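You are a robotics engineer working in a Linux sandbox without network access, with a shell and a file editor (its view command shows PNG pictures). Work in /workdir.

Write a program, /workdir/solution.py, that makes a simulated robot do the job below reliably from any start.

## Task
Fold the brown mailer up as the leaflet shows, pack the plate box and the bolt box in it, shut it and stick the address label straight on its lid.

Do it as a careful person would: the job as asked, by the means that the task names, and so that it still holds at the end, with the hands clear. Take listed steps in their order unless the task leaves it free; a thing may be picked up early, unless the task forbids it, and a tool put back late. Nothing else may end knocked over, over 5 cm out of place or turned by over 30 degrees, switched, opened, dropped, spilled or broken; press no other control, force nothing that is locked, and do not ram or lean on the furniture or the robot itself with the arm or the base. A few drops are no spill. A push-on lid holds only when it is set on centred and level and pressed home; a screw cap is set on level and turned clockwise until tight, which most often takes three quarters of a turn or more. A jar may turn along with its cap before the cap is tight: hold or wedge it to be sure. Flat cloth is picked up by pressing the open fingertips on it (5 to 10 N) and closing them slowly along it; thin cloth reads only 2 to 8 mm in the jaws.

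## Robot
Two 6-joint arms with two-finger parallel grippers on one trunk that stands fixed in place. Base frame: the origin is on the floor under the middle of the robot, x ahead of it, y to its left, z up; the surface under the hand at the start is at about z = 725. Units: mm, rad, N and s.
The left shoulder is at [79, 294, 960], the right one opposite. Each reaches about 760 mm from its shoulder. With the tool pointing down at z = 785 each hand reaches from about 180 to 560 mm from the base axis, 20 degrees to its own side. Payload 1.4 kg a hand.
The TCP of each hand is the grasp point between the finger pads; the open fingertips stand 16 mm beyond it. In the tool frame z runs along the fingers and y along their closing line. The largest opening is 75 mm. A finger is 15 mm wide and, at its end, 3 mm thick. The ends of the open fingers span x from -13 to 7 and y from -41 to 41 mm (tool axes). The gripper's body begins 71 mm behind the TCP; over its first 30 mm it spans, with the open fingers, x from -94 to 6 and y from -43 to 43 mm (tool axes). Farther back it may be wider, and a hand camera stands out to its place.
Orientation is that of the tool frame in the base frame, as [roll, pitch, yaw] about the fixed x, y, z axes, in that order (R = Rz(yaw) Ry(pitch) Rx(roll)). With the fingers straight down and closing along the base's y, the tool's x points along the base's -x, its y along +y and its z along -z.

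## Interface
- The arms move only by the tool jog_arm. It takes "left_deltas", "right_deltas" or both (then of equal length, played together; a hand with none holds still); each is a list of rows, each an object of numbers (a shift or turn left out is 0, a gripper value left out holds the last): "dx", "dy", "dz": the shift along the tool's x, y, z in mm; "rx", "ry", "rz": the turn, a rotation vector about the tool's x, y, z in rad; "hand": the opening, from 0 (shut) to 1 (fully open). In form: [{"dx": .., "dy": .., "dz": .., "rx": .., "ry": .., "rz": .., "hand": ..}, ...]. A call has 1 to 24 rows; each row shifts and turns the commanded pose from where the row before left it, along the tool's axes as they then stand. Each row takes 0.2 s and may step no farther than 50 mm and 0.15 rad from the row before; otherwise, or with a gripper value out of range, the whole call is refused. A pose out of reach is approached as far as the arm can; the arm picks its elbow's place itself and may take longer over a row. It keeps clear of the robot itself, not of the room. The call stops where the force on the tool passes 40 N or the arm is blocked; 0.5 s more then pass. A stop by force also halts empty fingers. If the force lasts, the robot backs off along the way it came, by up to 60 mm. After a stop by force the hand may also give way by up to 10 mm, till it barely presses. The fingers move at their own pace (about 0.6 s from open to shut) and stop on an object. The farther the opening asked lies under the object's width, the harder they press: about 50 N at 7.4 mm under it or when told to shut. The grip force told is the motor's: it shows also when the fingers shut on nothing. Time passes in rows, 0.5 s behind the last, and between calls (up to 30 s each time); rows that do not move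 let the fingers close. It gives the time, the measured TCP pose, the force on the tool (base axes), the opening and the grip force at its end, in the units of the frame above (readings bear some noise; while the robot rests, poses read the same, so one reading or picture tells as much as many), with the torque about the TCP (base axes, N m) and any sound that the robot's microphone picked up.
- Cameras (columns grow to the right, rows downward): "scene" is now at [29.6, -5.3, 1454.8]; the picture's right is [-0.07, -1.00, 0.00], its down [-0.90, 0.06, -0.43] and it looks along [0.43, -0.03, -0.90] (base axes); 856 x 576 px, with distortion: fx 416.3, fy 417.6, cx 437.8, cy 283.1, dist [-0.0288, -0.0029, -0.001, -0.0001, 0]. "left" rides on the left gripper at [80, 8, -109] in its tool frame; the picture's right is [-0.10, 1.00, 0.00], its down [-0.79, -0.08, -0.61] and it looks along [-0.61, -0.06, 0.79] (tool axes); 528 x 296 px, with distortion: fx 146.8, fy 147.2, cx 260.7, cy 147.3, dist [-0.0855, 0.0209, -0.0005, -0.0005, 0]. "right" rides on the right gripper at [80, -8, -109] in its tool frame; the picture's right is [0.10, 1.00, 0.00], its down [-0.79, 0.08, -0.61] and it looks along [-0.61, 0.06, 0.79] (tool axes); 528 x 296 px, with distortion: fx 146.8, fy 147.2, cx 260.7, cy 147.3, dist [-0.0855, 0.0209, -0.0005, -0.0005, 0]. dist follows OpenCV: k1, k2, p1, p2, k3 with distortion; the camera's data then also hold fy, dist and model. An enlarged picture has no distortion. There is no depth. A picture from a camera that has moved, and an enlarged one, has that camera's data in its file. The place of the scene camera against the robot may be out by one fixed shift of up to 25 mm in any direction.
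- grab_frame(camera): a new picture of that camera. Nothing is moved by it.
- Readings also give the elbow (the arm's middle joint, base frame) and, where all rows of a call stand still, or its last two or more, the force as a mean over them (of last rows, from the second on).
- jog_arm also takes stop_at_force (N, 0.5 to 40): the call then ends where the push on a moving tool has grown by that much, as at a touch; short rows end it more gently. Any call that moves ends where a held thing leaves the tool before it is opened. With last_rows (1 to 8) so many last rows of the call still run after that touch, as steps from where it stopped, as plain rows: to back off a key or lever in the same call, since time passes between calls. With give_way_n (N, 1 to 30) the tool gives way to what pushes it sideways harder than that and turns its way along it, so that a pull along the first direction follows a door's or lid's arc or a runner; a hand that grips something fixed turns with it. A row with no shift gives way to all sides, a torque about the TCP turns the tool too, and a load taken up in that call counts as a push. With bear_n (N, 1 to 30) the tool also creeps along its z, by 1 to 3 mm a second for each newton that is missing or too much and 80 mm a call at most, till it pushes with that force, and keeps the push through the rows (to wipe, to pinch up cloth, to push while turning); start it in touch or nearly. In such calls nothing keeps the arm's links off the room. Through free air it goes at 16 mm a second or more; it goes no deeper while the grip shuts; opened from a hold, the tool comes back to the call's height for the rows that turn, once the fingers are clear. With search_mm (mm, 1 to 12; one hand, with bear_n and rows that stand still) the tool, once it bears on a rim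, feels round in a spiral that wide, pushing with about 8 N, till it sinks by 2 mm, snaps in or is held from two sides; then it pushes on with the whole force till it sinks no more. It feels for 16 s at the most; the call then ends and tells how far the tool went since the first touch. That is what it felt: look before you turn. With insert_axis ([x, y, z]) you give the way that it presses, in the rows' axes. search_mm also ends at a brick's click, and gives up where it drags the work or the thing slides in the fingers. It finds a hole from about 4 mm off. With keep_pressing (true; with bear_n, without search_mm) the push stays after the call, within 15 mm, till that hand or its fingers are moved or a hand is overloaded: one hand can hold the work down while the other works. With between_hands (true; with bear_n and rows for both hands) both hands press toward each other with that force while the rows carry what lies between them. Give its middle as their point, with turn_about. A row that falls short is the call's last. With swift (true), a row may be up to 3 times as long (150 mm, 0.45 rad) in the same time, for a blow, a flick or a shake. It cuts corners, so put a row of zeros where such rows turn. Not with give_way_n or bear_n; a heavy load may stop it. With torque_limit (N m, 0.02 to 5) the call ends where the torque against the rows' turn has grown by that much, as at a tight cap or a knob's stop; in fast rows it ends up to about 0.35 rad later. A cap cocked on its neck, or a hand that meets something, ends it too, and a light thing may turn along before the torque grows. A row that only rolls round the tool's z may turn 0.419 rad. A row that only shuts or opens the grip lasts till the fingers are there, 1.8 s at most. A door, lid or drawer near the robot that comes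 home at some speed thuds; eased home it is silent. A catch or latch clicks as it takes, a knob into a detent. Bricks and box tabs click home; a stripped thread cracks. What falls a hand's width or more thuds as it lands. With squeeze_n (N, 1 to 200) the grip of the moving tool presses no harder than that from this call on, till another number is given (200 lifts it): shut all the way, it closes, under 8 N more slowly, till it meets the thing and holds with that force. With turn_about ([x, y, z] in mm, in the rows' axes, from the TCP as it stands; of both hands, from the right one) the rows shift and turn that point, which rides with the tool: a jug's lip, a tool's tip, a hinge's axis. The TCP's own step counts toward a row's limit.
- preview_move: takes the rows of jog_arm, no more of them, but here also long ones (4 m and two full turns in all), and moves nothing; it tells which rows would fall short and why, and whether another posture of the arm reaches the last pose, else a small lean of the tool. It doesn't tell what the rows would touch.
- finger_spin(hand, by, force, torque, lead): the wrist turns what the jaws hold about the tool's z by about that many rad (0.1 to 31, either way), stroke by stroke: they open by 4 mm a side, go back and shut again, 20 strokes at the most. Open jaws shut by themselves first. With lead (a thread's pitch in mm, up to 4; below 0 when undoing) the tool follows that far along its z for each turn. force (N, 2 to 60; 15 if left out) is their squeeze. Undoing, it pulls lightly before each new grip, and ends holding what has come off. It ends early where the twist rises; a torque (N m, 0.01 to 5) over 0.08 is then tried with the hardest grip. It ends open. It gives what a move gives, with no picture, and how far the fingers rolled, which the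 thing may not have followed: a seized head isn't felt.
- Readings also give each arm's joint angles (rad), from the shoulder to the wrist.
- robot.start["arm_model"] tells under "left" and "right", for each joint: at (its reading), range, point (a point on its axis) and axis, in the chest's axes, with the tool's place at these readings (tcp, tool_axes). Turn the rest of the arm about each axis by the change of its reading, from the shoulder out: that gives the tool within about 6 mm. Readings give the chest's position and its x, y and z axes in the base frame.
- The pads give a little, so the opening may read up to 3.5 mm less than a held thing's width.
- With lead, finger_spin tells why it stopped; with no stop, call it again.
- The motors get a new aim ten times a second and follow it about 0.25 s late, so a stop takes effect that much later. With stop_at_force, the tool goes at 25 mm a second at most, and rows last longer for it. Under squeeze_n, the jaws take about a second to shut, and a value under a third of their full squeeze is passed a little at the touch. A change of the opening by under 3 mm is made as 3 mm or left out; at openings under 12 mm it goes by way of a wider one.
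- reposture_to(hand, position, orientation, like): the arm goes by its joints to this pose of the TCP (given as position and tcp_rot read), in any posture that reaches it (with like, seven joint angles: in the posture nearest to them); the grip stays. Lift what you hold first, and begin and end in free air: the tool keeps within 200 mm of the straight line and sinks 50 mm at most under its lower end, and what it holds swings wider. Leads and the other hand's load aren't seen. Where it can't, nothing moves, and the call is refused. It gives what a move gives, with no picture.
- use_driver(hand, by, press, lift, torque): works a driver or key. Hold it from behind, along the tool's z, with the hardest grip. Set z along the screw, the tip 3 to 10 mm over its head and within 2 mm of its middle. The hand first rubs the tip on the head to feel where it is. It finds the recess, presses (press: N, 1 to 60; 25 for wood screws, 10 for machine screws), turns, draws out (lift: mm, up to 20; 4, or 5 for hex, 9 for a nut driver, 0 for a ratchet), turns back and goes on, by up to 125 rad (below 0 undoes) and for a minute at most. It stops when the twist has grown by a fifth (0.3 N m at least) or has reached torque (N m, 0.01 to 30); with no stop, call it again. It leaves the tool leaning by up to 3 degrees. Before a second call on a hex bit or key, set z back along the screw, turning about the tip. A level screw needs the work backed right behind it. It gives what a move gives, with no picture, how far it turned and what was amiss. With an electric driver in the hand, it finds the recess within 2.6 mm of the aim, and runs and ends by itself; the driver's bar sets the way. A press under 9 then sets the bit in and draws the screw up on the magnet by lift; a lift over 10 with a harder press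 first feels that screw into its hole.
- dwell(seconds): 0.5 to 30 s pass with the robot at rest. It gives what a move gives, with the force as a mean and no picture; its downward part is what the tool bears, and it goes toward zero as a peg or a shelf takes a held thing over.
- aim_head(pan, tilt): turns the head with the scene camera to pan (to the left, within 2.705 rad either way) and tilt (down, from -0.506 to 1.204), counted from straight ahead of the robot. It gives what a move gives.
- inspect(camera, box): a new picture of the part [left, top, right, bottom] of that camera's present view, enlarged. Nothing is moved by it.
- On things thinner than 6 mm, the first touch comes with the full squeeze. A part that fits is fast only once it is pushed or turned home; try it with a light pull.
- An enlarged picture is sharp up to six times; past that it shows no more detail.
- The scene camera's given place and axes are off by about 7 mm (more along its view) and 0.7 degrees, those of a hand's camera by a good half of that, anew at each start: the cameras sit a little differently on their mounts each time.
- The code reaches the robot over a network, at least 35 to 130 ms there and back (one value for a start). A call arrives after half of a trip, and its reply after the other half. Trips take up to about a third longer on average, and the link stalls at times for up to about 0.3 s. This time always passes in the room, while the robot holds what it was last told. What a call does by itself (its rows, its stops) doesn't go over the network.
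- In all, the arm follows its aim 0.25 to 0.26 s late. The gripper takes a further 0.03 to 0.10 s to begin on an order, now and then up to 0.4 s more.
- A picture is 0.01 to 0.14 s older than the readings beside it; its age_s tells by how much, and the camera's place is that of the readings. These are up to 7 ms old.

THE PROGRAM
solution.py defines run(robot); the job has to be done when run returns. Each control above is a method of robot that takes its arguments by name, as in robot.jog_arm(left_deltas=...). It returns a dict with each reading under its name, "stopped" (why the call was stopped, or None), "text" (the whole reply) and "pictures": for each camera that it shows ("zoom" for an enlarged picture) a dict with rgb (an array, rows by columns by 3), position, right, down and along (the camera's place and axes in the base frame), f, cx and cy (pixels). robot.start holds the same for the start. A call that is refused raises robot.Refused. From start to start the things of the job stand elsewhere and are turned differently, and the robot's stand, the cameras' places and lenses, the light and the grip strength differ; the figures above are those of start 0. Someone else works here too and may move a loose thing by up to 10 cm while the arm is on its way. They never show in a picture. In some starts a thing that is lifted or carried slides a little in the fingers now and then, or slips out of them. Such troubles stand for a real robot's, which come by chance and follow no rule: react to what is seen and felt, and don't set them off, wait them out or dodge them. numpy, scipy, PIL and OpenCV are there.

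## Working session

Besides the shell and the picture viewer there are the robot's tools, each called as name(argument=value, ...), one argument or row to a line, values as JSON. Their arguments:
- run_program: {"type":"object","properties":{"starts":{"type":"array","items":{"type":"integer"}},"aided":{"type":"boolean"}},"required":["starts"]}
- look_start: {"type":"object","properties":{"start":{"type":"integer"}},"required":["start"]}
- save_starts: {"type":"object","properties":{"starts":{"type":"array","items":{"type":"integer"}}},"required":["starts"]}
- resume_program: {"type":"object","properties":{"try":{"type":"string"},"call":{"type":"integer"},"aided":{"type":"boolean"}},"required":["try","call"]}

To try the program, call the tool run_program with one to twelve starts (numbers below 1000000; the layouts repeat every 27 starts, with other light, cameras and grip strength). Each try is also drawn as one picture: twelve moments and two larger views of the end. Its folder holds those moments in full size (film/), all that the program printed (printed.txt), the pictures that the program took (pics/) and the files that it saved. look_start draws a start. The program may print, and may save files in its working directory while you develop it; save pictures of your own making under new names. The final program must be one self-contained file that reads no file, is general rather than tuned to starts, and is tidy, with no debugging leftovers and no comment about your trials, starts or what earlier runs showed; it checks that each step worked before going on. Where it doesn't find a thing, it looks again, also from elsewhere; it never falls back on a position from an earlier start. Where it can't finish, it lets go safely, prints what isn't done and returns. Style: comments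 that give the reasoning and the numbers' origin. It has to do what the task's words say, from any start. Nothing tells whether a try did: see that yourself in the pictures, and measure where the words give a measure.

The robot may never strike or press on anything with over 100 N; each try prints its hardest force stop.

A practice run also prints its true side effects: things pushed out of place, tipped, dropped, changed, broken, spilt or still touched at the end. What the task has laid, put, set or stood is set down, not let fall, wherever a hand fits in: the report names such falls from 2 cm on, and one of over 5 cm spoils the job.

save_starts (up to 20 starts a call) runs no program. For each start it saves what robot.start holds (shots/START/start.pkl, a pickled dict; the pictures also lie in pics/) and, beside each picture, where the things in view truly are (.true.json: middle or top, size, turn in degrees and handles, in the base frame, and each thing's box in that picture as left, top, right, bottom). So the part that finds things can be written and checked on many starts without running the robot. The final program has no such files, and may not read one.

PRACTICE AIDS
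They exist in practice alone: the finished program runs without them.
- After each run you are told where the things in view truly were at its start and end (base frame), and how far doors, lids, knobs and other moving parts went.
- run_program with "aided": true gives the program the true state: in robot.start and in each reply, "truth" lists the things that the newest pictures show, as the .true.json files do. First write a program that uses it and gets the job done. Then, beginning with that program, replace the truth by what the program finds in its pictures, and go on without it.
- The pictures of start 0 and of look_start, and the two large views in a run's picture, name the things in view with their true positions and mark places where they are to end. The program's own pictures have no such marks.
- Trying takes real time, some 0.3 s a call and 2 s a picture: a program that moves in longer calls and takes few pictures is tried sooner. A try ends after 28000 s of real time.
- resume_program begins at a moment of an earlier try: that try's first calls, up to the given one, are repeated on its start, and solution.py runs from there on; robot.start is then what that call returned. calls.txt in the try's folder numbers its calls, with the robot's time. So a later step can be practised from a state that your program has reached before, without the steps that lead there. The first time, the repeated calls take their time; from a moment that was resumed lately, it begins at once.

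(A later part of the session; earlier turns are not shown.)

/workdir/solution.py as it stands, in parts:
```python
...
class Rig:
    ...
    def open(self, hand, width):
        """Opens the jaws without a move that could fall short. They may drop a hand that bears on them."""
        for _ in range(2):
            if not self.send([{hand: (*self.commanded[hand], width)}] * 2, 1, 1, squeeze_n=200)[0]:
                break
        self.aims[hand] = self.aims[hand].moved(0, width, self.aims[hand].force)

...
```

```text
truly, parts that move: brown mailer right front ear turns from 90 (shut) to 0 (open) degrees: -0 at the start, -0.1 to 161.1 on the way, 89.5 at the end; brown mailer right wall top turns from 90 (shut) to 0 (open) degrees: 0 at the start, -0.3 to 92 on the way, 89.9 at the end; brown mailer right inner wall turns from 90 (shut) to 0 (open) degrees: 0 at the start, 0 to 136 on the way, 89.5 at the end; brown mailer right outer wall turns from 90 (shut) to 0 (open) degrees: 0 at the start, -0.1 to 90.5 on the way, 89.6 at the end; brown mailer front wall turns from 90 (shut) to 0 (open) degrees: 0 at the start, 0 to 131.8 on the way, 89.2 at the end; brown mailer right back ear turns from 90 (shut) to 0 (open) degrees: 0 at the start, -5.1 to 156.2 on the way, 89.6 at the end; brown mailer left inner wall turns from 90 (shut) to 0 (open) degrees: 0 at the start, 0 to 121.7 on the way, 89.1 at the end; brown mailer left front ear turns from 90 (shut) to 0 (open) degrees: -0 at the start, -0.2 to 151.7 on the way, 89.5 at the end
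Backing out at 1338 s: the box is not between the fingers

start 171: the program ran to its end; ended at 2285 s after 1168 calls; force stops 0; side effects: none; picture: runs/140_start171/film.png
truly, at the start (base frame, mm): brown mailer middle [490.0, -145.0, 726.0], turned 79.0 degrees; plate box middle [397.0, 202.0, 735.0], turned 1.0 degrees; brown mailer inside top [486.0, -144.0, 728.0], turned 79.0 degrees; bolt box middle [305.0, 345.0, 734.0], turned 97.0 degrees; address label middle [347.0, -464.0, 800.0], turned -77.0 degrees; brown mailer right lid wing middle [331.0, 10.0, 726.0], turned to 0.0 degrees (shut 90.0, open 0.0); brown mailer right back ear middle [425.0, 3.0, 726.0], turned to 0.0 degrees (shut 90.0, open 0.0); brown mailer left lid wing middle [284.0, -227.0, 726.0], turned to 0.0 degrees (shut 90.0, open 0.0); brown mailer lid middle [309.0, -109.0, 726.0], turned to -0.0 degrees (shut 90.0, open 0.0); brown mailer tuck flap middle [223.0, -92.0, 726.0], turned to -0.0 degrees (shut 90.0, open 0.0); brown mailer right inner wall middle [530.0, 61.0, 726.0], turned to 0.0 degrees (shut 90.0, open 0.0); brown mailer right wall top middle [524.0, 27.0, 726.0], turned to 0.0 degrees (shut 90.0, open 0.0); brown mailer right outer wall middle [517.0, -7.0, 726.0], turned to 0.0 degrees (shut 90.0, open 0.0); brown mailer left back ear middle [374.0, -257.0, 726.0], turned to 0.0 degrees (shut 90.0, open 0.0); brown mailer back wall middle [398.0, -126.0, 726.0], turned to -0.0 degrees (shut 90.0, open 0.0); brown mailer left outer wall middle [463.0, -282.0, 726.0], turned to 0.0 degrees (shut 90.0, open 0.0)
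truly, at the end (base frame, mm): brown mailer middle [424.0, 46.0, 726.0], turned -72.0 degrees; address label middle [418.0, 42.0, 789.0], turned -74.0 degrees; label feeder middle [392.0, -455.0, 762.0], turned -78.0 degrees; brown mailer left wall top middle [390.0, 146.0, 790.0], turned to 89.4 degrees (shut 90.0, open 0.0); brown mailer left outer wall middle [389.0, 149.0, 758.0], turned to 89.6 degrees (shut 90.0, open 0.0); brown mailer left front ear middle [358.0, 135.0, 757.0], turned to 89.5 degrees (shut 90.0, open 0.0); brown mailer left inner wall middle [392.0, 142.0, 759.0], turned to 90.0 degrees (shut 90.0, open 0.0); brown mailer left lid wing middle [393.0, 138.0, 764.0], turned to 89.1 degrees (shut 90.0, open 0.0); brown mailer lid middle [424.0, 46.0, 787.0], turned to 91.0 degrees (shut 90.0, open 0.0); brown mailer right front ear middle [424.0, -65.0, 757.0], turned to 89.5 degrees (shut 90.0, open 0.0); brown mailer right wall top middle [457.0, -54.0, 789.0], turned to 90.4 degrees (shut 90.0, open 0.0); brown mailer front wall middle [365.0, 26.0, 758.0], turned to 89.2 degrees (shut 90.0, open 0.0); brown mailer tuck flap middle [368.0, 27.0, 757.0], turned to 88.6 degrees (shut 90.0, open 0.0); brown mailer right outer wall middle [458.0, -57.0, 758.0], turned to 89.6 degrees (shut 90.0, open 0.0); brown mailer back wall middle [481.0, 65.0, 758.0], turned to 91.2 degrees (shut 90.0, open 0.0); brown mailer right inner wall middle [455.0, -50.0, 758.0], turned to 88.9 degrees (shut 90.0, open 0.0)
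truly, parts that move: brown mailer right lid wing turns from 90 (shut) to 0 (open) degrees: 0 at the start, 0 to 145.1 on the way, 89 at the end; brown mailer right back ear turns from 90 (shut) to 0 (open) degrees: 0 at the start, -4.2 to 157.5 on the way, 89.6 at the end; brown mailer left lid wing turns from 90 (shut) to 0 (open) degrees: 0 at the start, -8.4 to 145.1 on the way, 89.1 at the end; brown mailer lid turns from 90 (shut) to 0 (open) degrees: -0 at the start, -40.7 to 91.2 on the way, 91 at the end; brown mailer tuck flap turns from 90 (shut) to 0 (open) degrees: -0 at the start, -10.2 to 133.8 on the way, 88.6 at the end; brown mailer right inner wall turns from 90 (shut) to 0 (open) degrees: 0 at the start, 0 to 135.1 on the way, 88.9 at the end; brown mailer right wall top turns from 90 (shut) to 0 (open) degrees: 0 at the start, -0.2 to 92.5 on the way, 90.4 at the end; brown mailer right outer wall turns from 90 (shut) to 0 (open) degrees: 0 at the start, 0 to 90.5 on the way, 89.6 at the end

start 172: the program ran to its end; ended at 1398 s after 712 calls; force stops 0; side effects: none; picture: runs/140_start172/film.png
truly, at the start (base frame, mm): brown mailer middle [394.0, 21.0, 726.0], turned -90.0 degrees; plate box middle [336.0, 366.0, 735.0], turned -179.0 degrees; brown mailer inside top [398.0, 21.0, 728.0], turned -90.0 degrees; bolt box middle [536.0, 351.0, 734.0], turned 176.0 degrees; address label middle [570.0, -256.0, 800.0], turned -124.0 degrees; brown mailer left front ear middle [302.0, 153.0, 726.0], turned to -0.0 degrees (shut 90.0, open 0.0); brown mailer left wall top middle [394.0, 196.0, 726.0], turned to 0.0 degrees (shut 90.0, open 0.0); brown mailer left outer wall middle [394.0, 161.0, 726.0],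 turned to 0.0 degrees (shut 90.0, open 0.0); brown mailer left inner wall middle [394.0, 230.0, 726.0], turned to 0.0 degrees (shut 90.0, open 0.0); brown mailer front wall middle [301.0, 21.0, 726.0], turned to 0.0 degrees (shut 90.0, open 0.0); brown mailer left back ear middle [486.0, 153.0, 726.0], turned to 0.0 degrees (shut 90.0, open 0.0); brown mailer back wall middle [487.0, 21.0, 726.0], turned to -0.0 degrees (shut 90.0, open 0.0); brown mailer right inner wall middle [393.0, -188.0, 726.0], turned to 0.0 degrees (shut 90.0, open 0.0); brown mailer right wall top middle [393.0, -154.0, 726.0], turned to 0.0 degrees (shut 90.0, open 0.0); brown mailer right front ear middle [302.0, -111.0, 726.0], turned to -0.0 degrees (shut 90.0, open 0.0); brown mailer left lid wing middle [579.0, 141.0, 726.0], turned to 0.0 degrees (shut 90.0, open 0.0)
truly, at the end (base frame, mm): brown mailer middle [454.0, 0.0, 726.0], turned -75.0 degrees; address label middle [447.0, -5.0, 789.0], turned -77.0 degrees; brown mailer left wall top middle [426.0, 102.0, 790.0], turned to 85.8 degrees (shut 90.0, open 0.0); brown mailer left outer wall middle [425.0, 105.0, 758.0], turned to 89.6 degrees (shut 90.0, open 0.0); brown mailer left front ear middle [393.0, 93.0, 757.0], turned to 89.5 degrees (shut 90.0, open 0.0); brown mailer left inner wall middle [427.0, 98.0, 759.0], turned to 93.6 degrees (shut 90.0, open 0.0); brown mailer left lid wing middle [428.0, 94.0, 764.0], turned to 89.1 degrees (shut 90.0, open 0.0); label feeder middle [608.0, -281.0, 762.0], turned -124.0 degrees; brown mailer right wall top middle [482.0, -101.0, 789.0], turned to 91.2 degrees (shut 90.0, open 0.0); brown mailer right outer wall middle [483.0, -104.0, 758.0], turned to 89.6 degrees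 (shut 90.0, open 0.0); brown mailer right lid wing middle [480.0, -93.0, 764.0], turned to 89.0 degrees (shut 90.0, open 0.0); brown mailer right inner wall middle [481.0, -97.0, 758.0], turned to 88.2 degrees (shut 90.0, open 0.0); brown mailer front wall middle [394.0, -16.0, 758.0], turned to 89.2 degrees (shut 90.0, open 0.0); brown mailer tuck flap middle [397.0, -15.0, 757.0], turned to 88.6 degrees (shut 90.0, open 0.0)
truly, parts that move: brown mailer left front ear turns from 90 (shut) to 0 (open) degrees: -0 at the start, -0.3 to 154.1 on the way, 89.5 at the end; brown mailer left wall top turns from 90 (shut) to 0 (open) degrees: 0 at the start, -0.2 to 87.9 on the way, 85.8 at the end; brown mailer left outer wall turns from 90 (shut) to 0 (open) degrees: 0 at the start, -0.1 to 93.3 on the way, 89.6 at the end; brown mailer left inner wall turns from 90 (shut) to 0 (open) degrees: 0 at the start, 0 to 121.7 on the way, 93.6 at the end; brown mailer front wall turns from 90 (shut) to 0 (open) degrees: 0 at the start, 0 to 133.4 on the way, 89.2 at the end; brown mailer left back ear turns from 90 (shut) to 0 (open) degrees: 0 at the start, -2.9 to 154.9 on the way, 89.6 at the end; brown mailer back wall turns from 90 (shut) to 0 (open) degrees: -0 at the start, -0 to 91.2 on the way, 91.2 at the end; brown mailer right inner wall turns from 90 (shut) to 0 (open) degrees: 0 at the start, 0 to 108.8 on the way, 88.2 at the end

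start 173: the program ran to its end; ended at 1717 s after 818 calls; force stops 0; side effects: none; picture: runs/140_start173/film.png
truly, at the start (base frame, mm): brown mailer middle [406.0, 119.0, 726.0], turned -75.0 degrees; plate box middle [456.0, 459.0, 735.0], turned -160.0 degrees; brown mailer inside top [410.0, 120.0, 728.0], turned -75.0 degrees; bolt box middle [605.0, 386.0, 734.0], turned 93.0 degrees; address label middle [534.0, -109.0, 800.0], turned -114.0 degrees; brown mailer right front ear middle [350.0, -32.0, 726.0], turned to -0.0 degrees (shut 90.0, open 0.0); brown mailer front wall middle [316.0, 96.0, 726.0], turned to 0.0 degrees (shut 90.0, open 0.0); brown mailer left front ear middle [284.0, 224.0, 726.0], turned to -0.0 degrees (shut 90.0, open 0.0); brown mailer left wall top middle [362.0, 288.0, 726.0], turned to 0.0 degrees (shut 90.0, open 0.0); brown mailer left inner wall middle [353.0, 321.0, 726.0], turned to 0.0 degrees (shut 90.0, open 0.0); brown mailer left outer wall middle [370.0, 255.0, 726.0], turned to 0.0 degrees (shut 90.0, open 0.0); brown mailer right outer wall middle [441.0, -16.0, 726.0], turned to 0.0 degrees (shut 90.0, open 0.0); brown mailer right wall top middle [450.0, -50.0, 726.0], turned to 0.0 degrees (shut 90.0, open 0.0); brown mailer right inner wall middle [458.0, -83.0, 726.0], turned to 0.0 degrees (shut 90.0, open 0.0); brown mailer left back ear middle [461.0, 270.0, 726.0], turned to 0.0 degrees (shut 90.0, open 0.0); brown mailer right back ear middle [528.0, 14.0, 726.0], turned to 0.0 degrees (shut 90.0, open 0.0)
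truly, at the end (base frame, mm): brown mailer middle [414.0, 2.0, 726.0], turned -53.0 degrees; address label middle [409.0, -4.0, 789.0], turned -55.0 degrees; brown mailer left wall top middle [351.0, 87.0, 789.0], turned to 91.5 degrees (shut 90.0, open 0.0); brown mailer left outer wall middle [349.0, 89.0, 758.0], turned to 89.6 degrees (shut 90.0, open 0.0); brown mailer left lid wing middle [356.0, 80.0, 764.0], turned to 89.0 degrees (shut 90.0, open 0.0); brown mailer left inner wall middle [354.0, 84.0, 758.0], turned to 87.9 degrees (shut 90.0, open 0.0); brown mailer right front ear middle [450.0, -103.0, 757.0], turned to 89.5 degrees (shut 90.0, open 0.0); brown mailer right wall top middle [477.0, -82.0, 789.0], turned to 90.6 degrees (shut 90.0, open 0.0); brown mailer right outer wall middle [479.0, -85.0, 758.0], turned to 89.6 degrees (shut 90.0, open 0.0); brown mailer right lid wing middle [473.0, -76.0, 764.0], turned to 89.1 degrees (shut 90.0, open 0.0); brown mailer right inner wall middle [475.0, -79.0, 758.0], turned to 88.7 degrees (shut 90.0, open 0.0); brown mailer front wall middle [365.0, -35.0, 758.0], turned to 89.2 degrees (shut 90.0, open 0.0); brown mailer tuck flap middle [367.0, -33.0, 757.0], turned to 88.6 degrees (shut 90.0, open 0.0); label feeder middle [576.0, -128.0, 762.0], turned -114.0 degrees; brown mailer back wall middle [463.0, 39.0, 758.0], turned to 91.2 degrees (shut 90.0, open 0.0)
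truly, parts that move: brown mailer right front ear turns from 90 (shut) to 0 (open) degrees: -0 at the start, -0.1 to 155.5 on the way, 89.5 at the end; brown mailer front wall turns from 90 (shut) to 0 (open) degrees: 0 at the start, 0 to 132.9 on the way, 89.2 at the end; brown mailer left front ear turns from 90 (shut) to 0 (open) degrees: -0 at the start, -0.2 to 155.7 on the way, 89.5 at the end; brown mailer left wall top turns from 90 (shut) to 0 (open) degrees: 0 at the start, -0.2 to 95 on the way, 91.5 at the end; brown mailer left inner wall turns from 90 (shut) to 0 (open) degrees: 0 at the start, 0 to 121.8 on the way, 87.9 at the end; brown mailer left outer wall turns from 90 (shut) to 0 (open) degrees: 0 at the start, -1 to 93.1 on the way, 89.6 at the end; brown mailer right outer wall turns from 90 (shut) to 0 (open) degrees: 0 at the start, 0 to 90.4 on the way, 89.6 at the end; brown mailer right wall top turns from 90 (shut) to 0 (open) degrees: 0 at the start, -0.4 to 92.9 on the way, 90.6 at the end

start 174: the program ran to its end; ended at 1761 s after 902 calls; force stops 0; side effects: none; picture: runs/140_start174/film.png
truly, at the start (base frame, mm): brown mailer middle [488.0, -43.0, 726.0], turned -42.0 degrees; plate box middle [376.0, 388.0, 735.0], turned -52.0 degrees; brown mailer inside top [491.0, -40.0, 728.0], turned -42.0 degrees; bolt box middle [512.0, 345.0, 734.0], turned 141.0 degrees; address label middle [499.0, -284.0, 800.0], turned -104.0 degrees; brown mailer left inner wall middle [332.0, 97.0, 726.0], turned to 0.0 degrees (shut 90.0, open 0.0); label feeder middle [543.0, -295.0, 762.0], turned -104.0 degrees; brown mailer left wall top middle [358.0, 74.0, 726.0], turned to 0.0 degrees (shut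 90.0, open 0.0); brown mailer left outer wall middle [384.0, 51.0, 726.0], turned to 0.0 degrees (shut 90.0, open 0.0); brown mailer left back ear middle [450.0, 114.0, 726.0], turned to 0.0 degrees (shut 90.0, open 0.0); brown mailer left front ear middle [328.0, -23.0, 726.0], turned to -0.0 degrees (shut 90.0, open 0.0); brown mailer left lid wing middle [522.0, 176.0, 726.0], turned to 0.0 degrees (shut 90.0, open 0.0); brown mailer right front ear middle [526.0, -199.0, 726.0], turned to -0.0 degrees (shut 90.0, open 0.0); brown mailer front wall middle [426.0, -112.0, 726.0], turned to 0.0 degrees (shut 90.0, open 0.0); brown mailer back wall middle [550.0, 27.0, 726.0], turned to -0.0 degrees (shut 90.0, open 0.0)
truly, at the end (base frame, mm): brown mailer middle [453.0, 56.0, 726.0], turned -73.0 degrees; address label middle [451.0, 49.0, 789.0], turned -75.0 degrees; brown mailer left wall top middle [422.0, 156.0, 790.0], turned to 86.0 degrees (shut 90.0, open 0.0); label feeder middle [543.0, -295.0, 762.0], turned -104.0 degrees; brown mailer left outer wall middle [421.0, 159.0, 758.0], turned to 89.6 degrees (shut 90.0, open 0.0); brown mailer left front ear middle [390.0, 146.0, 757.0], turned to 89.5 degrees (shut 90.0, open 0.0); brown mailer left inner wall middle [424.0, 153.0, 759.0], turned to 93.4 degrees (shut 90.0, open 0.0); brown mailer left lid wing middle [425.0, 149.0, 764.0], turned to 89.1 degrees (shut 90.0, open 0.0); brown mailer lid middle [454.0, 56.0, 787.0], turned to 91.0 degrees (shut 90.0, open 0.0); brown mailer front wall middle [394.0, 37.0, 758.0], turned to 89.2 degrees (shut 90.0, open 0.0); brown mailer tuck flap middle [397.0, 38.0, 757.0], turned to 88.6 degrees (shut 90.0, open 0.0); brown mailer right wall top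 middle [484.0, -45.0, 790.0], turned to 90.0 degrees (shut 90.0, open 0.0); brown mailer back wall middle [512.0, 74.0, 758.0], turned to 91.2 degrees (shut 90.0, open 0.0); brown mailer right outer wall middle [485.0, -48.0, 758.0], turned to 89.6 degrees (shut 90.0, open 0.0)
truly, parts that move: brown mailer left inner wall turns from 90 (shut) to 0 (open) degrees: 0 at the start, 0 to 122.1 on the way, 93.4 at the end; brown mailer left wall top turns from 90 (shut) to 0 (open) degrees: 0 at the start, 0 to 87.9 on the way, 86 at the end; brown mailer left outer wall turns from 90 (shut) to 0 (open) degrees: 0 at the start, -0.1 to 93 on the way, 89.6 at the end; brown mailer left back ear turns from 90 (shut) to 0 (open) degrees: 0 at the start, -3.2 to 156.4 on the way, 89.6 at the end; brown mailer left front ear turns from 90 (shut) to 0 (open) degrees: -0 at the start, -0.8 to 152.6 on the way, 89.5 at the end; brown mailer left lid wing turns from 90 (shut) to 0 (open) degrees: 0 at the start, -9.3 to 144.7 on the way, 89.1 at the end; brown mailer right front ear turns from 90 (shut) to 0 (open) degrees: -0 at the start, -1.5 to 153.4 on the way, 89.5 at the end; brown mailer front wall turns from 90 (shut) to 0 (open) degrees: 0 at the start, 0 to 134.3 on the way, 89.2 at the end
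Backing out at 1314 s: the box is not between the fingers

start 175: the program ran to its end; ended at 1984 s after 1001 calls; force stops 0; side effects: none; picture: runs/140_start175/film.png
truly, at the start (base frame, mm): brown mailer middle [486.0, 255.0, 726.0], turned -89.0 degrees; plate box middle [299.0, 599.0, 735.0], turned -98.0 degrees; brown mailer inside top [490.0, 255.0, 728.0], turned -89.0 degrees; bolt box middle [518.0, 574.0, 734.0], turned 122.0 degrees; address label middle [423.0, -187.0, 800.0], turned -53.0 degrees; brown mailer right front ear middle [397.0, 121.0, 726.0], turned to -0.0 degrees (shut 90.0, open 0.0); brown mailer front wall middle [394.0, 253.0, 726.0], turned to 0.0 degrees (shut 90.0, open 0.0); brown mailer left front ear middle [392.0, 386.0, 726.0], turned to -0.0 degrees (shut 90.0, open 0.0); brown mailer right inner wall middle [491.0, 46.0, 726.0], turned to 0.0 degrees (shut 90.0, open 0.0); label feeder middle [460.0, -160.0, 762.0], turned -53.0 degrees; brown mailer right wall top middle [490.0, 81.0, 726.0], turned to 0.0 degrees (shut 90.0, open 0.0); brown mailer right outer wall middle [489.0, 115.0, 726.0], turned to 0.0 degrees (shut 90.0, open 0.0); brown mailer left outer wall middle [483.0, 395.0, 726.0], turned to 0.0 degrees (shut 90.0, open 0.0); brown mailer left wall top middle [483.0, 430.0, 726.0], turned to 0.0 degrees (shut 90.0, open 0.0); brown mailer left inner wall middle [482.0, 464.0, 726.0], turned to 0.0 degrees (shut 90.0, open 0.0); brown mailer right back ear middle [581.0, 125.0, 726.0], turned to 0.0 degrees (shut 90.0, open 0.0)
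truly, at the end (base frame, mm): brown mailer middle [476.0, 172.0, 726.0], turned -70.0 degrees; address label middle [467.0, 162.0, 788.0], turned -71.0 degrees; brown mailer left wall top middle [440.0, 271.0, 790.0], turned to 88.6 degrees (shut 90.0, open 0.0); brown mailer left front ear middle [408.0, 259.0, 757.0], turned to 89.5 degrees (shut 90.0, open 0.0); brown mailer left outer wall middle [439.0, 274.0, 758.0], turned to 89.6 degrees (shut 90.0, open 0.0); brown mailer left lid wing middle [443.0, 264.0, 764.0], turned to 89.1 degrees (shut 90.0, open 0.0); brown mailer left inner wall middle [441.0, 268.0, 759.0], turned to 90.7 degrees (shut 90.0, open 0.0); brown mailer lid middle [476.0, 172.0, 787.0], turned to 91.0 degrees (shut 90.0, open 0.0); brown mailer front wall middle [417.0, 151.0, 758.0], turned to 89.2 degrees (shut 90.0, open 0.0); brown mailer tuck flap middle [420.0, 152.0, 757.0], turned to 88.6 degrees (shut 90.0, open 0.0); label feeder middle [460.0, -160.0, 762.0], turned -53.0 degrees; brown mailer back wall middle [533.0, 193.0, 758.0], turned to 91.2 degrees (shut 90.0, open 0.0); brown mailer right wall top middle [511.0, 73.0, 790.0], turned to 89.8 degrees (shut 90.0, open 0.0); brown mailer right lid wing middle [509.0, 81.0, 764.0], turned to 89.1 degrees (shut 90.0, open 0.0); brown mailer right front ear middle [479.0, 62.0, 757.0], turned to 89.5 degrees (shut 90.0, open 0.0); brown mailer right inner wall middle [510.0, 77.0, 759.0], turned to 89.6 degrees (shut 90.0, open 0.0)
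truly, parts that move: brown mailer right front ear turns from 90 (shut) to 0 (open) degrees: -0 at the start, -1.1 to 157.6 on the way, 89.5 at the end; brown mailer front wall turns from 90 (shut) to 0 (open) degrees: 0 at the start, 0 to 134.6 on the way, 89.2 at the end; brown mailer left front ear turns from 90 (shut) to 0 (open) degrees: -0 at the start, -1.1 to 152 on the way, 89.5 at the end; brown mailer right inner wall turns from 90 (shut) to 0 (open) degrees: 0 at the start, 0 to 130.6 on the way, 89.6 at the end; brown mailer right wall top turns from 90 (shut) to 0 (open) degrees: 0 at the start, -0.5 to 91.5 on the way, 89.8 at the end; brown mailer right outer wall turns from 90 (shut) to 0 (open) degrees: 0 at the start, 0 to 90.5 on the way, 89.6 at the end; brown mailer left outer wall turns from 90 (shut) to 0 (open) degrees: 0 at the start, -0.1 to 92.9 on the way, 89.6 at the end; brown mailer left wall top turns from 90 (shut) to 0 (open) degrees: 0 at the start, -0.5 to 92.9 on the way, 88.6 at the end

start 176: the program ran to its end; ended at 1756 s after 893 calls; force stops 0; side effects: none; picture: runs/140_start176/film.png
truly, at the start (base frame, mm): brown mailer middle [375.0, 160.0, 726.0], turned -98.0 degrees; plate box middle [307.0, 452.0, 735.0], turned 3.0 degrees; brown mailer inside top [379.0, 160.0, 728.0], turned -98.0 degrees; bolt box middle [545.0, 425.0, 734.0], turned 74.0 degrees; address label middle [398.0, -221.0, 800.0], turned -76.0 degrees; brown mailer right front ear middle [264.0, 43.0, 726.0], turned to -0.0 degrees (shut 90.0, open 0.0); brown mailer left front ear middle [303.0, 305.0, 726.0], turned to -0.0 degrees (shut 90.0, open 0.0); brown mailer right outer wall middle [354.0, 22.0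, 726.0], turned to 0.0 degrees (shut 90.0, open 0.0); brown mailer right wall top middle [349.0, -13.0, 726.0], turned to 0.0 degrees (shut 90.0, open 0.0); brown mailer right inner wall middle [344.0, -46.0, 726.0], turned to 0.0 degrees (shut 90.0, open 0.0); brown mailer front wall middle [283.0, 174.0, 726.0], turned to 0.0 degrees (shut 90.0, open 0.0); brown mailer left outer wall middle [395.0, 299.0, 726.0], turned to 0.0 degrees (shut 90.0, open 0.0); brown mailer left wall top middle [400.0, 333.0, 726.0], turned to 0.0 degrees (shut 90.0, open 0.0); brown mailer left inner wall middle [406.0, 367.0, 726.0], turned to 0.0 degrees (shut 90.0, open 0.0); brown mailer right back ear middle [446.0, 16.0, 726.0], turned to 0.0 degrees (shut 90.0, open 0.0); brown mailer back wall middle [467.0, 147.0, 726.0], turned to -0.0 degrees (shut 90.0, open 0.0)
truly, at the end (base frame, mm): brown mailer middle [488.0, 114.0, 726.0], turned -65.0 degrees; address label middle [485.0, 109.0, 789.0], turned -68.0 degrees; brown mailer left wall top middle [444.0, 209.0, 790.0], turned to 82.1 degrees (shut 90.0, open 0.0); brown mailer left front ear middle [413.0, 195.0, 757.0], turned to 89.5 degrees (shut 90.0, open 0.0); brown mailer left outer wall middle [443.0, 212.0, 758.0], turned to 89.6 degrees (shut 90.0, open 0.0); brown mailer left inner wall middle [446.0, 206.0, 759.0], turned to 97.2 degrees (shut 90.0, open 0.0); brown mailer left lid wing middle [448.0, 202.0, 764.0], turned to 89.1 degrees (shut 90.0, open 0.0); label feeder middle [442.0, -210.0, 762.0], turned -76.0 degrees; brown mailer lid middle [488.0, 114.0, 787.0], turned to 91.0 degrees (shut 90.0, open 0.0); brown mailer front wall middle [432.0, 88.0, 758.0], turned to 89.2 degrees (shut 90.0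, open 0.0); brown mailer tuck flap middle [435.0, 89.0, 757.0], turned to 88.6 degrees (shut 90.0, open 0.0); brown mailer back wall middle [543.0, 139.0, 758.0], turned to 91.2 degrees (shut 90.0, open 0.0)
truly, parts that move: brown mailer right front ear turns from 90 (shut) to 0 (open) degrees: -0 at the start, -0.3 to 160.6 on the way, 89.5 at the end; brown mailer left front ear turns from 90 (shut) to 0 (open) degrees: -0 at the start, -0.3 to 159 on the way, 89.5 at the end; brown mailer right outer wall turns from 90 (shut) to 0 (open) degrees: 0 at the start, -0.1 to 90.5 on the way, 89.6 at the end; brown mailer right wall top turns from 90 (shut) to 0 (open) degrees: 0 at the start, -0.2 to 90.6 on the way, 88.8 at the end; brown mailer right inner wall turns from 90 (shut) to 0 (open) degrees: 0 at the start, 0 to 134.5 on the way, 90.6 at the end; brown mailer front wall turns from 90 (shut) to 0 (open) degrees: 0 at the start, 0 to 131.9 on the way, 89.2 at the end; brown mailer left outer wall turns from 90 (shut) to 0 (open) degrees: 0 at the start, -0.1 to 93.6 on the way, 89.6 at the end; brown mailer left wall top turns from 90 (shut) to 0 (open) degrees: 0 at the start, -0.3 to 85.4 on the way, 82.1 at the end
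```

```bash
cd /workdir; cp solution.py tmp/final_140.py; cmp solution.py runs/140_start165/solution.py && echo same; for d in runs/140_*; do echo "$d: $(cat $d/printed.txt | tr '\n' '|')"; done; ls runs/140_start165 runs/140_start165/film; ls runs/140_start165/pics | wc -l; ls runs/140_start165/pics | tail -30 | tr '\n' ' '; tail -5 runs/140_start165/calls.txt | cut -c1-200
```

```text
same
runs/140_start165: 
runs/140_start166: Backing out at 1608 s: there is no room|Backing out at 1637 s: there is no room|
runs/140_start167: 
runs/140_start168: 
runs/140_start169: 
runs/140_start170: Backing out at 1338 s: the box is not between the fingers|
runs/140_start171: 
runs/140_start172: 
runs/140_start173: 
runs/140_start174: Backing out at 1314 s: the box is not between the fingers|
runs/140_start175: 
runs/140_start176: 
runs/140_start165:
calls.txt
film
film.png
pics
printed.txt
solution.py

runs/140_start165/film:
00_0s.png
01_343s.png
02_555s.png
03_902s.png
04_1288s.png
05_1405s.png
06_1474s.png
07_1536s.png
08_1639s.png
09_1822s.png
10_1894s.png
11_1958s.png
418
904_zoom.json 904_zoom.png 915_zoom.json 915_zoom.png 934_zoom.json 934_zoom.png 935_scene.json 935_scene.png 936_zoom.json 936_zoom.png 937_scene.json 937_scene.png 938_zoom.json 938_zoom.png 942_right.json 942_right.png 950_scene.json 950_scene.png 956_left.json 956_left.png 962_left.json 962_left.png 977_zoom.json 977_zoom.png 978_scene.json 978_scene.png 979_zoom.json 979_zoom.png 981_scene.json 981_scene.png 958 1952.8 s jog_arm
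959 1957.1 s jog_arm
960 1957.3 s inspect
961 1957.7 s grab_frame
962 1958.3 s inspect
```

View /workdir/runs/140_start176/film.png

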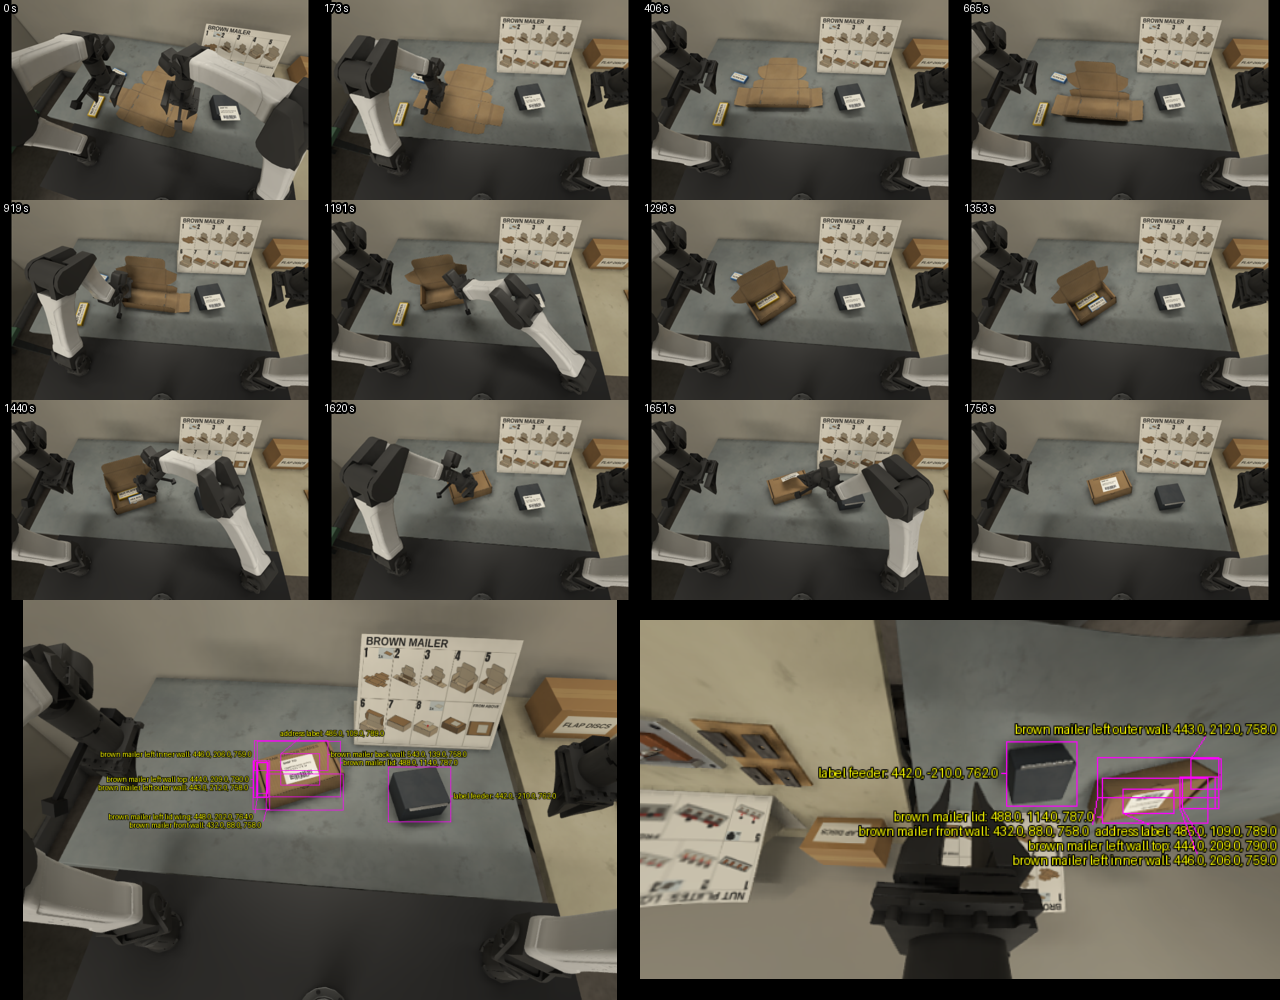

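```bash
cd /workdir; cmp solution.py tmp/final_140.py && echo same; wc -l solution.py; ls runs | grep '^140_'; ls runs/140_start166 runs/140_start166/film; ls runs/140_start166/pics | wc -l; ls runs/140_start166/pics | tail -60
```

```text
same
2725 solution.py
140_start165
140_start166
140_start167
140_start168
140_start169
140_start170
140_start171
140_start172
140_start173
140_start174
140_start175
140_start176
runs/140_start166:
calls.txt
film
film.png
pics
printed.txt
solution.py

runs/140_start166/film:
00_0s.png
01_187s.png
02_578s.png
03_795s.png
04_1207s.png
05_1410s.png
06_1460s.png
07_1557s.png
08_1684s.png
09_1865s.png
10_1942s.png
11_1997s.png
428
842_scene.json
842_scene.png
855_zoom.json
855_zoom.png
856_scene.json
856_scene.png
857_zoom.json
857_zoom.png
859_scene.json
859_scene.png
868_zoom.json
868_zoom.png
873_zoom.json
873_zoom.png
878_zoom.json
878_zoom.png
883_zoom.json
883_zoom.png
888_zoom.json
888_zoom.png
893_zoom.json
893_zoom.png
894_scene.json
894_scene.png
895_zoom.json
895_zoom.png
897_scene.json
897_scene.png
905_zoom.json
905_zoom.png
910_zoom.json
910_zoom.png
911_scene.json
911_scene.png
912_zoom.json
912_zoom.png
915_scene.json
915_scene.png
923_zoom.json
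923_zoom.png
927_zoom.json
927_zoom.png
929_scene.json
929_scene.png
945_zoom.json
945_zoom.png
946_scene.json
946_scene.png
947_zoom.json
947_zoom.png
949_scene.json
949_scene.png
957_zoom.json
957_zoom.png
961_zoom.json
961_zoom.png
963_scene.json
963_scene.png
977_zoom.json
977_zoom.png
```

```bash
cd /workdir; for s in 166 170 174; do echo "== $s"; cat runs/140_start$s/printed.txt | cut -c1-200 | head -80; done
```

```text
== 166
Backing out at 1608 s: there is no room
Backing out at 1637 s: there is no room
== 170
Backing out at 1338 s: the box is not between the fingers
== 174
Backing out at 1314 s: the box is not between the fingers
```

```bash
cd /workdir; head -5 runs/140_start170/calls.txt; tail -3 runs/140_start170/calls.txt; for s in $(seq 165 176); do echo $s $(ls runs/140_start$s/film | tr '\n' ' '); done; grep -n "^def \|^class " solution.py | tail -70
```

```text
1 2.8 s jog_arm
2 7.0 s jog_arm
3 8.3 s aim_head
4 8.4 s grab_frame
5 9.1 s grab_frame
941 1882.1 s inspect
942 1882.4 s grab_frame
943 1883.2 s inspect
165 00_0s.png 01_343s.png 02_555s.png 03_902s.png 04_1288s.png 05_1405s.png 06_1474s.png 07_1536s.png 08_1639s.png 09_1822s.png 10_1894s.png 11_1958s.png
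166 00_0s.png 01_187s.png 02_578s.png 03_795s.png 04_1207s.png 05_1410s.png 06_1460s.png 07_1557s.png 08_1684s.png 09_1865s.png 10_1942s.png 11_1997s.png
167 00_0s.png 01_173s.png 02_390s.png 03_681s.png 04_935s.png 05_1231s.png 06_1291s.png 07_1386s.png 08_1469s.png 09_1646s.png 10_1677s.png 11_1781s.png
168 00_0s.png 01_328s.png 02_738s.png 03_1026s.png 04_1271s.png 05_1499s.png 06_1644s.png 07_1724s.png 08_1806s.png 09_1898s.png 10_2057s.png 11_2122s.png
169 00_0s.png 01_124s.png 02_380s.png 03_598s.png 04_829s.png 05_1065s.png 06_1134s.png 07_1242s.png 08_1314s.png 09_1444s.png 10_1529s.png 11_1591s.png
170 00_0s.png 01_174s.png 02_575s.png 03_838s.png 04_1029s.png 05_1296s.png 06_1389s.png 07_1486s.png 08_1561s.png 09_1662s.png 10_1823s.png 11_1883s.png
171 00_0s.png 01_347s.png 02_567s.png 03_902s.png 04_1220s.png 05_1585s.png 06_1784s.png 07_1826s.png 08_1952s.png 09_2147s.png 10_2222s.png 11_2285s.png
172 00_0s.png 01_94s.png 02_244s.png 03_396s.png 04_560s.png 05_768s.png 06_930s.png 07_997s.png 08_1049s.png 09_1157s.png 10_1333s.png 11_1398s.png
173 00_0s.png 01_179s.png 02_403s.png 03_682s.png 04_879s.png 05_1150s.png 06_1210s.png 07_1327s.png 08_1397s.png 09_1570s.png 10_1614s.png 11_1717s.png
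174 00_0s.png 01_185s.png 02_508s.png 03_833s.png 04_1116s.png 05_1224s.png 06_1325s.png 07_1378s.png 08_1451s.png 09_1546s.png 10_1660s.png 11_1761s.png
175 00_0s.png 01_164s.png 02_551s.png 03_737s.png 04_953s.png 05_1410s.png 06_1467s.png 07_1572s.png 08_1622s.png 09_1736s.png 10_1927s.png 11_1984s.png
176 00_0s.png 01_173s.png 02_406s.png 03_665s.png 04_919s.png 05_1191s.png 06_1296s.png 07_1353s.png 08_1440s.png 09_1620s.png 10_1651s.png 11_1756s.png
27:class GiveUp(Exception):
31:class Blocked(Exception):
37:def vec(*v):
41:def unit(v):
45:def turn(rotvec):
49:def rotvec(R):
53:def sin(deg):
57:def cos(deg):
61:def wrap(deg):
65:def yawed(deg):
69:def axes(z, x):
76:def pointing(azimuth, tilt, camera):
82:class Frame:
102:def cheapest_chain(costs, links):
124:def fingertip(R, towards, opening=OPEN):
130:def leading(R, push):
135:def _attitudes(step=13):
147:class Aim:
166:class Arm:
259:def hand_balls(opening):
274:def arm_balls(arm, p, R, opening, loaded=True):
286:def gap(a, b):
297:def _blank():
327:class Hinge:
349:def panel_poses(angles):
362:def locked_shape(hands):
368:def crease(name, angles, x=0.0, y=0.0):
375:def outside(angles, panel, x, y, behind=0.0):
381:def _samples(outline, pitch=8):
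394:def card_points(angles, names=PANELS):
402:class Rig:
597:class View:
673:def peaks(strength, reach):
689:def _outlines(pitch=5):
711:class Card:
775:def fit_card(views, card, slack, reaches=(16, 12, 8, 5, 4, 3, 3)):
812:def share(found):
817:def likeliest(view, card, shapes):
828:class Map:
844:def locate_card(view, angles, z, yaws):
864:class Calibration:
923:class Block:
958:def tint(view, name):
969:def fit_block(view, name, block, slack, reaches=(12, 8, 5, 3, 2, 2)):
995:def locate_thing(view, name, floor, size=None):
1020:def upright_label(view, block):
1030:def locate_edge(view, z):
1039:def locate_leaflet(view, z):
1063:class LabelGrip:
1114:def mirrored(hand, x, y, z, azimuth, tilt, camera, opening=0, force=0):
1121:class Pry:
1138:class FrontFold:
1159:class BackFold:
1190:class SideRoll:
1251:def front_grip(hand):
1257:def side_grip(hand):
1263:class WingFold:
1280:class TuckFold:
1300:class LidFold:
1338:def box_grip(name, lean, end, along):
1344:def lowering(name):
1364:def stack(aims):
1368:def together(*works):
1372:def apart(a, b):
1377:def sweep(name, low, high, step=20):
1381:class Job:
2714:def run(robot):
```

```bash
cd /workdir; sed -n 1,26p solution.py; sed -n 2660,2725p solution.py; python3 -c "
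from PIL import Image
im=Image.open('runs/140_start170/film/07_1486s.png'); print(im.size)"
```

```text
"""Folds the mailer, packs the two boxes in it, shuts it and sticks the address label on its lid.

The blank is known as a set of panels and creases. Fitting that model to the scene camera's pictures gives the
mailer's place and every crease's angle, so each fold is checked by a look and repeated if it fell short.
The arms are soft and read several degrees wrong: they are calibrated on the flat blank first, and forces are
exerted by commanding the pose at which the bent joints give them. The mailer is slid or dragged to where each
fold has room. Lengths are in mm, forces in N, and angles in degrees unless they are said to be in rad.
"""
import contextlib
import itertools
import re
from collections import namedtuple

import cv2
import numpy as np
from scipy import ndimage
from scipy.spatial import cKDTree
from scipy.spatial.transform import Rotation

UP = np.array([0.0, 0.0, 1.0])
HANDS = ("left", "right")
OTHER = {"left": "right", "right": "left"}
# The sign of the mailer's x on each hand's side (x runs to the robot's right, y to the lid).
SIDE = {"left": -1, "right": 1}


        move, wing = SideRoll(hand), f"{hand} wing"
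        # A wall that leans out is seen edge-on, and looks like one that leans in; but none springs back to over 85.
        walls = {wall: sweep(wall, 55, 85, 10) for wall in ("back", "front")}

        def attempt():
            ears = together(move.ear, self.handle() or move.stand)
            if min(self.bent(f"{hand} {wall} ear") for wall in ("back", "front")) < 72:
                self.arrange(together(ears, move.work) if self.best_place(together(ears, move.work))[1] > 5 else ears)
            for wall, shapes in walls.items():
                ear = f"{hand} {wall} ear"
                self.ensure(f"the {ear} is not folded in", self.within(72, 115, ear), lambda: self.fold_ear(hand, wall),
                            sweep(ear, -40, 120), shapes, sweep(wing, -20, 60))
            self.ensure(f"the {wing} is in the way", self.within(-40, 18, wing), lambda: self.flatten_wing(hand), sweep(wing, -20, 60), walls["back"],
                        tries=3, needed=False)
            if not self.locked:
                # Pushing ears and wing makes the walls sink, till the first side holds them.
                for wall, shapes in walls.items():
                    self.ensure(f"the {wall} wall has sunk", self.within(73, 115, wall), lambda: self.right_wall(hand, wall), shapes, sweep(wing, -20, 60),
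                                tries=2, anyway=self.bent(wall) < 78, needed=False)
                self.release()
            self.close_side(hand)
        self.ensure(f"the {hand} side wall is not locked", lambda: hand in self.locked, attempt,
                    [move.shape(up, over) for up in (0, 25, 50, 70) for over in (25, 50, 80, 110, 140)], *walls.values(), tries=5)

    def pack_boxes(self):
        for name in ("plate box", "bolt box"):
            self.ensure(f"the {name} is not packed", lambda: self.stowed(name), lambda: self.pack(name), tries=5)

    def shut(self):
        """Shuts the box at a place where the label can be laid on it too."""
        for hand in HANDS:
            wing = f"{hand} wing"
            self.ensure(f"the {wing} is not folded in", self.within(78, 110, wing), lambda: self.fold_wing(hand), sweep(wing, -20, 120))
        shutting = together(TuckFold(self.angles).work, LidFold({**self.angles, "tuck": 68}).work, {"right": [front_grip("right")]})
        self.arrange(*[together(shutting, grip.work) for grip in self.label_grips()])
        self.ensure("the tuck is not folded", lambda: self.bent("tuck") > 50, self.fold_tuck, sweep("lid", -30, 30, 10), sweep("tuck", 0, 100))
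        self.ensure("the lid is not shut", lambda: self.bent("lid") > 70, self.fold_lid,
                    [{"lid": angle, "tuck": 78 if angle < 70 else 90} for angle in range(0, 91, 10)])
        self.press_lid()

    def press_lid(self):
        self.ensure("the lid does not stay shut", lambda: self.bent("lid") > 86, lambda: self.dab([vec(0, -35, 64)], 11), sweep("lid", 60, 90, 10))

    def label(self):
        self.ensure("the label is not on the lid", self.labelled, self.stick_label, tries=5)
        label = self.blocks["label"]
        spots = [self.mailer.local(label(x, y, 0)) for y in (25, 0, -25) for x in (-30, 0, 30)]
        self.ensure("the label is not pressed on", self.labelled, lambda: self.dab(spots, 11), sweep("lid", 70, 90, 10), anyway=True)
        self.press_lid()
        # Straight, to a careful eye, is within 5 degrees.
        if abs(wrap(self.blocks["label"].yaw - self.mailer.yaw)) > 5:
            raise GiveUp("the label does not lie straight")


def run(robot):
    job = Job(robot)
    steps = {"find the mailer": job.get_ready, "raise front and back wall": job.fold_walls,
             "fold the left side": lambda: job.fold_side("left"), "fold the right side": lambda: job.fold_side("right"),
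             "pack the boxes": job.pack_boxes, "shut the box": job.shut, "stick the label on": job.label}
    for count, step in enumerate(steps.values()):
        try:
            job.persist(step)
        except Exception as reason:       # whatever the fault, the hands must not stay on the box
            print(f"Stopped: {reason}. Not done: {', '.join(list(steps)[count:])}.")
            break
    job.finish()
(640, 400)
```

```bash
cd /workdir; cat > tmp/mont140.py <<'E'
import glob,sys
from PIL import Image, ImageDraw
b=sys.argv[1]; idx=sys.argv[2]; S=[int(a) for a in sys.argv[3:]]
ims=[]
for s in S:
    f=sorted(glob.glob(f'runs/{b}_start{s}/film/{idx}_*.png'))[0]
    im=Image.open(f).convert('RGB'); im.thumbnail((520,400)); d=ImageDraw.Draw(im); d.text((4,4),f'{s} {f.split("/")[-1]}',fill=(255,0,0)); ims.append(im)
w,h=ims[0].size
M=Image.new('RGB',(w*3,h*((len(ims)+2)//3)))
for i,im in enumerate(ims): M.paste(im,((i%3)*w,(i//3)*h))
M.save(f'tmp/mont_{b}_{idx}.png')
E
python3 tmp/mont140.py 140 07 $(seq 165 176)
```

```text
(no output)
```

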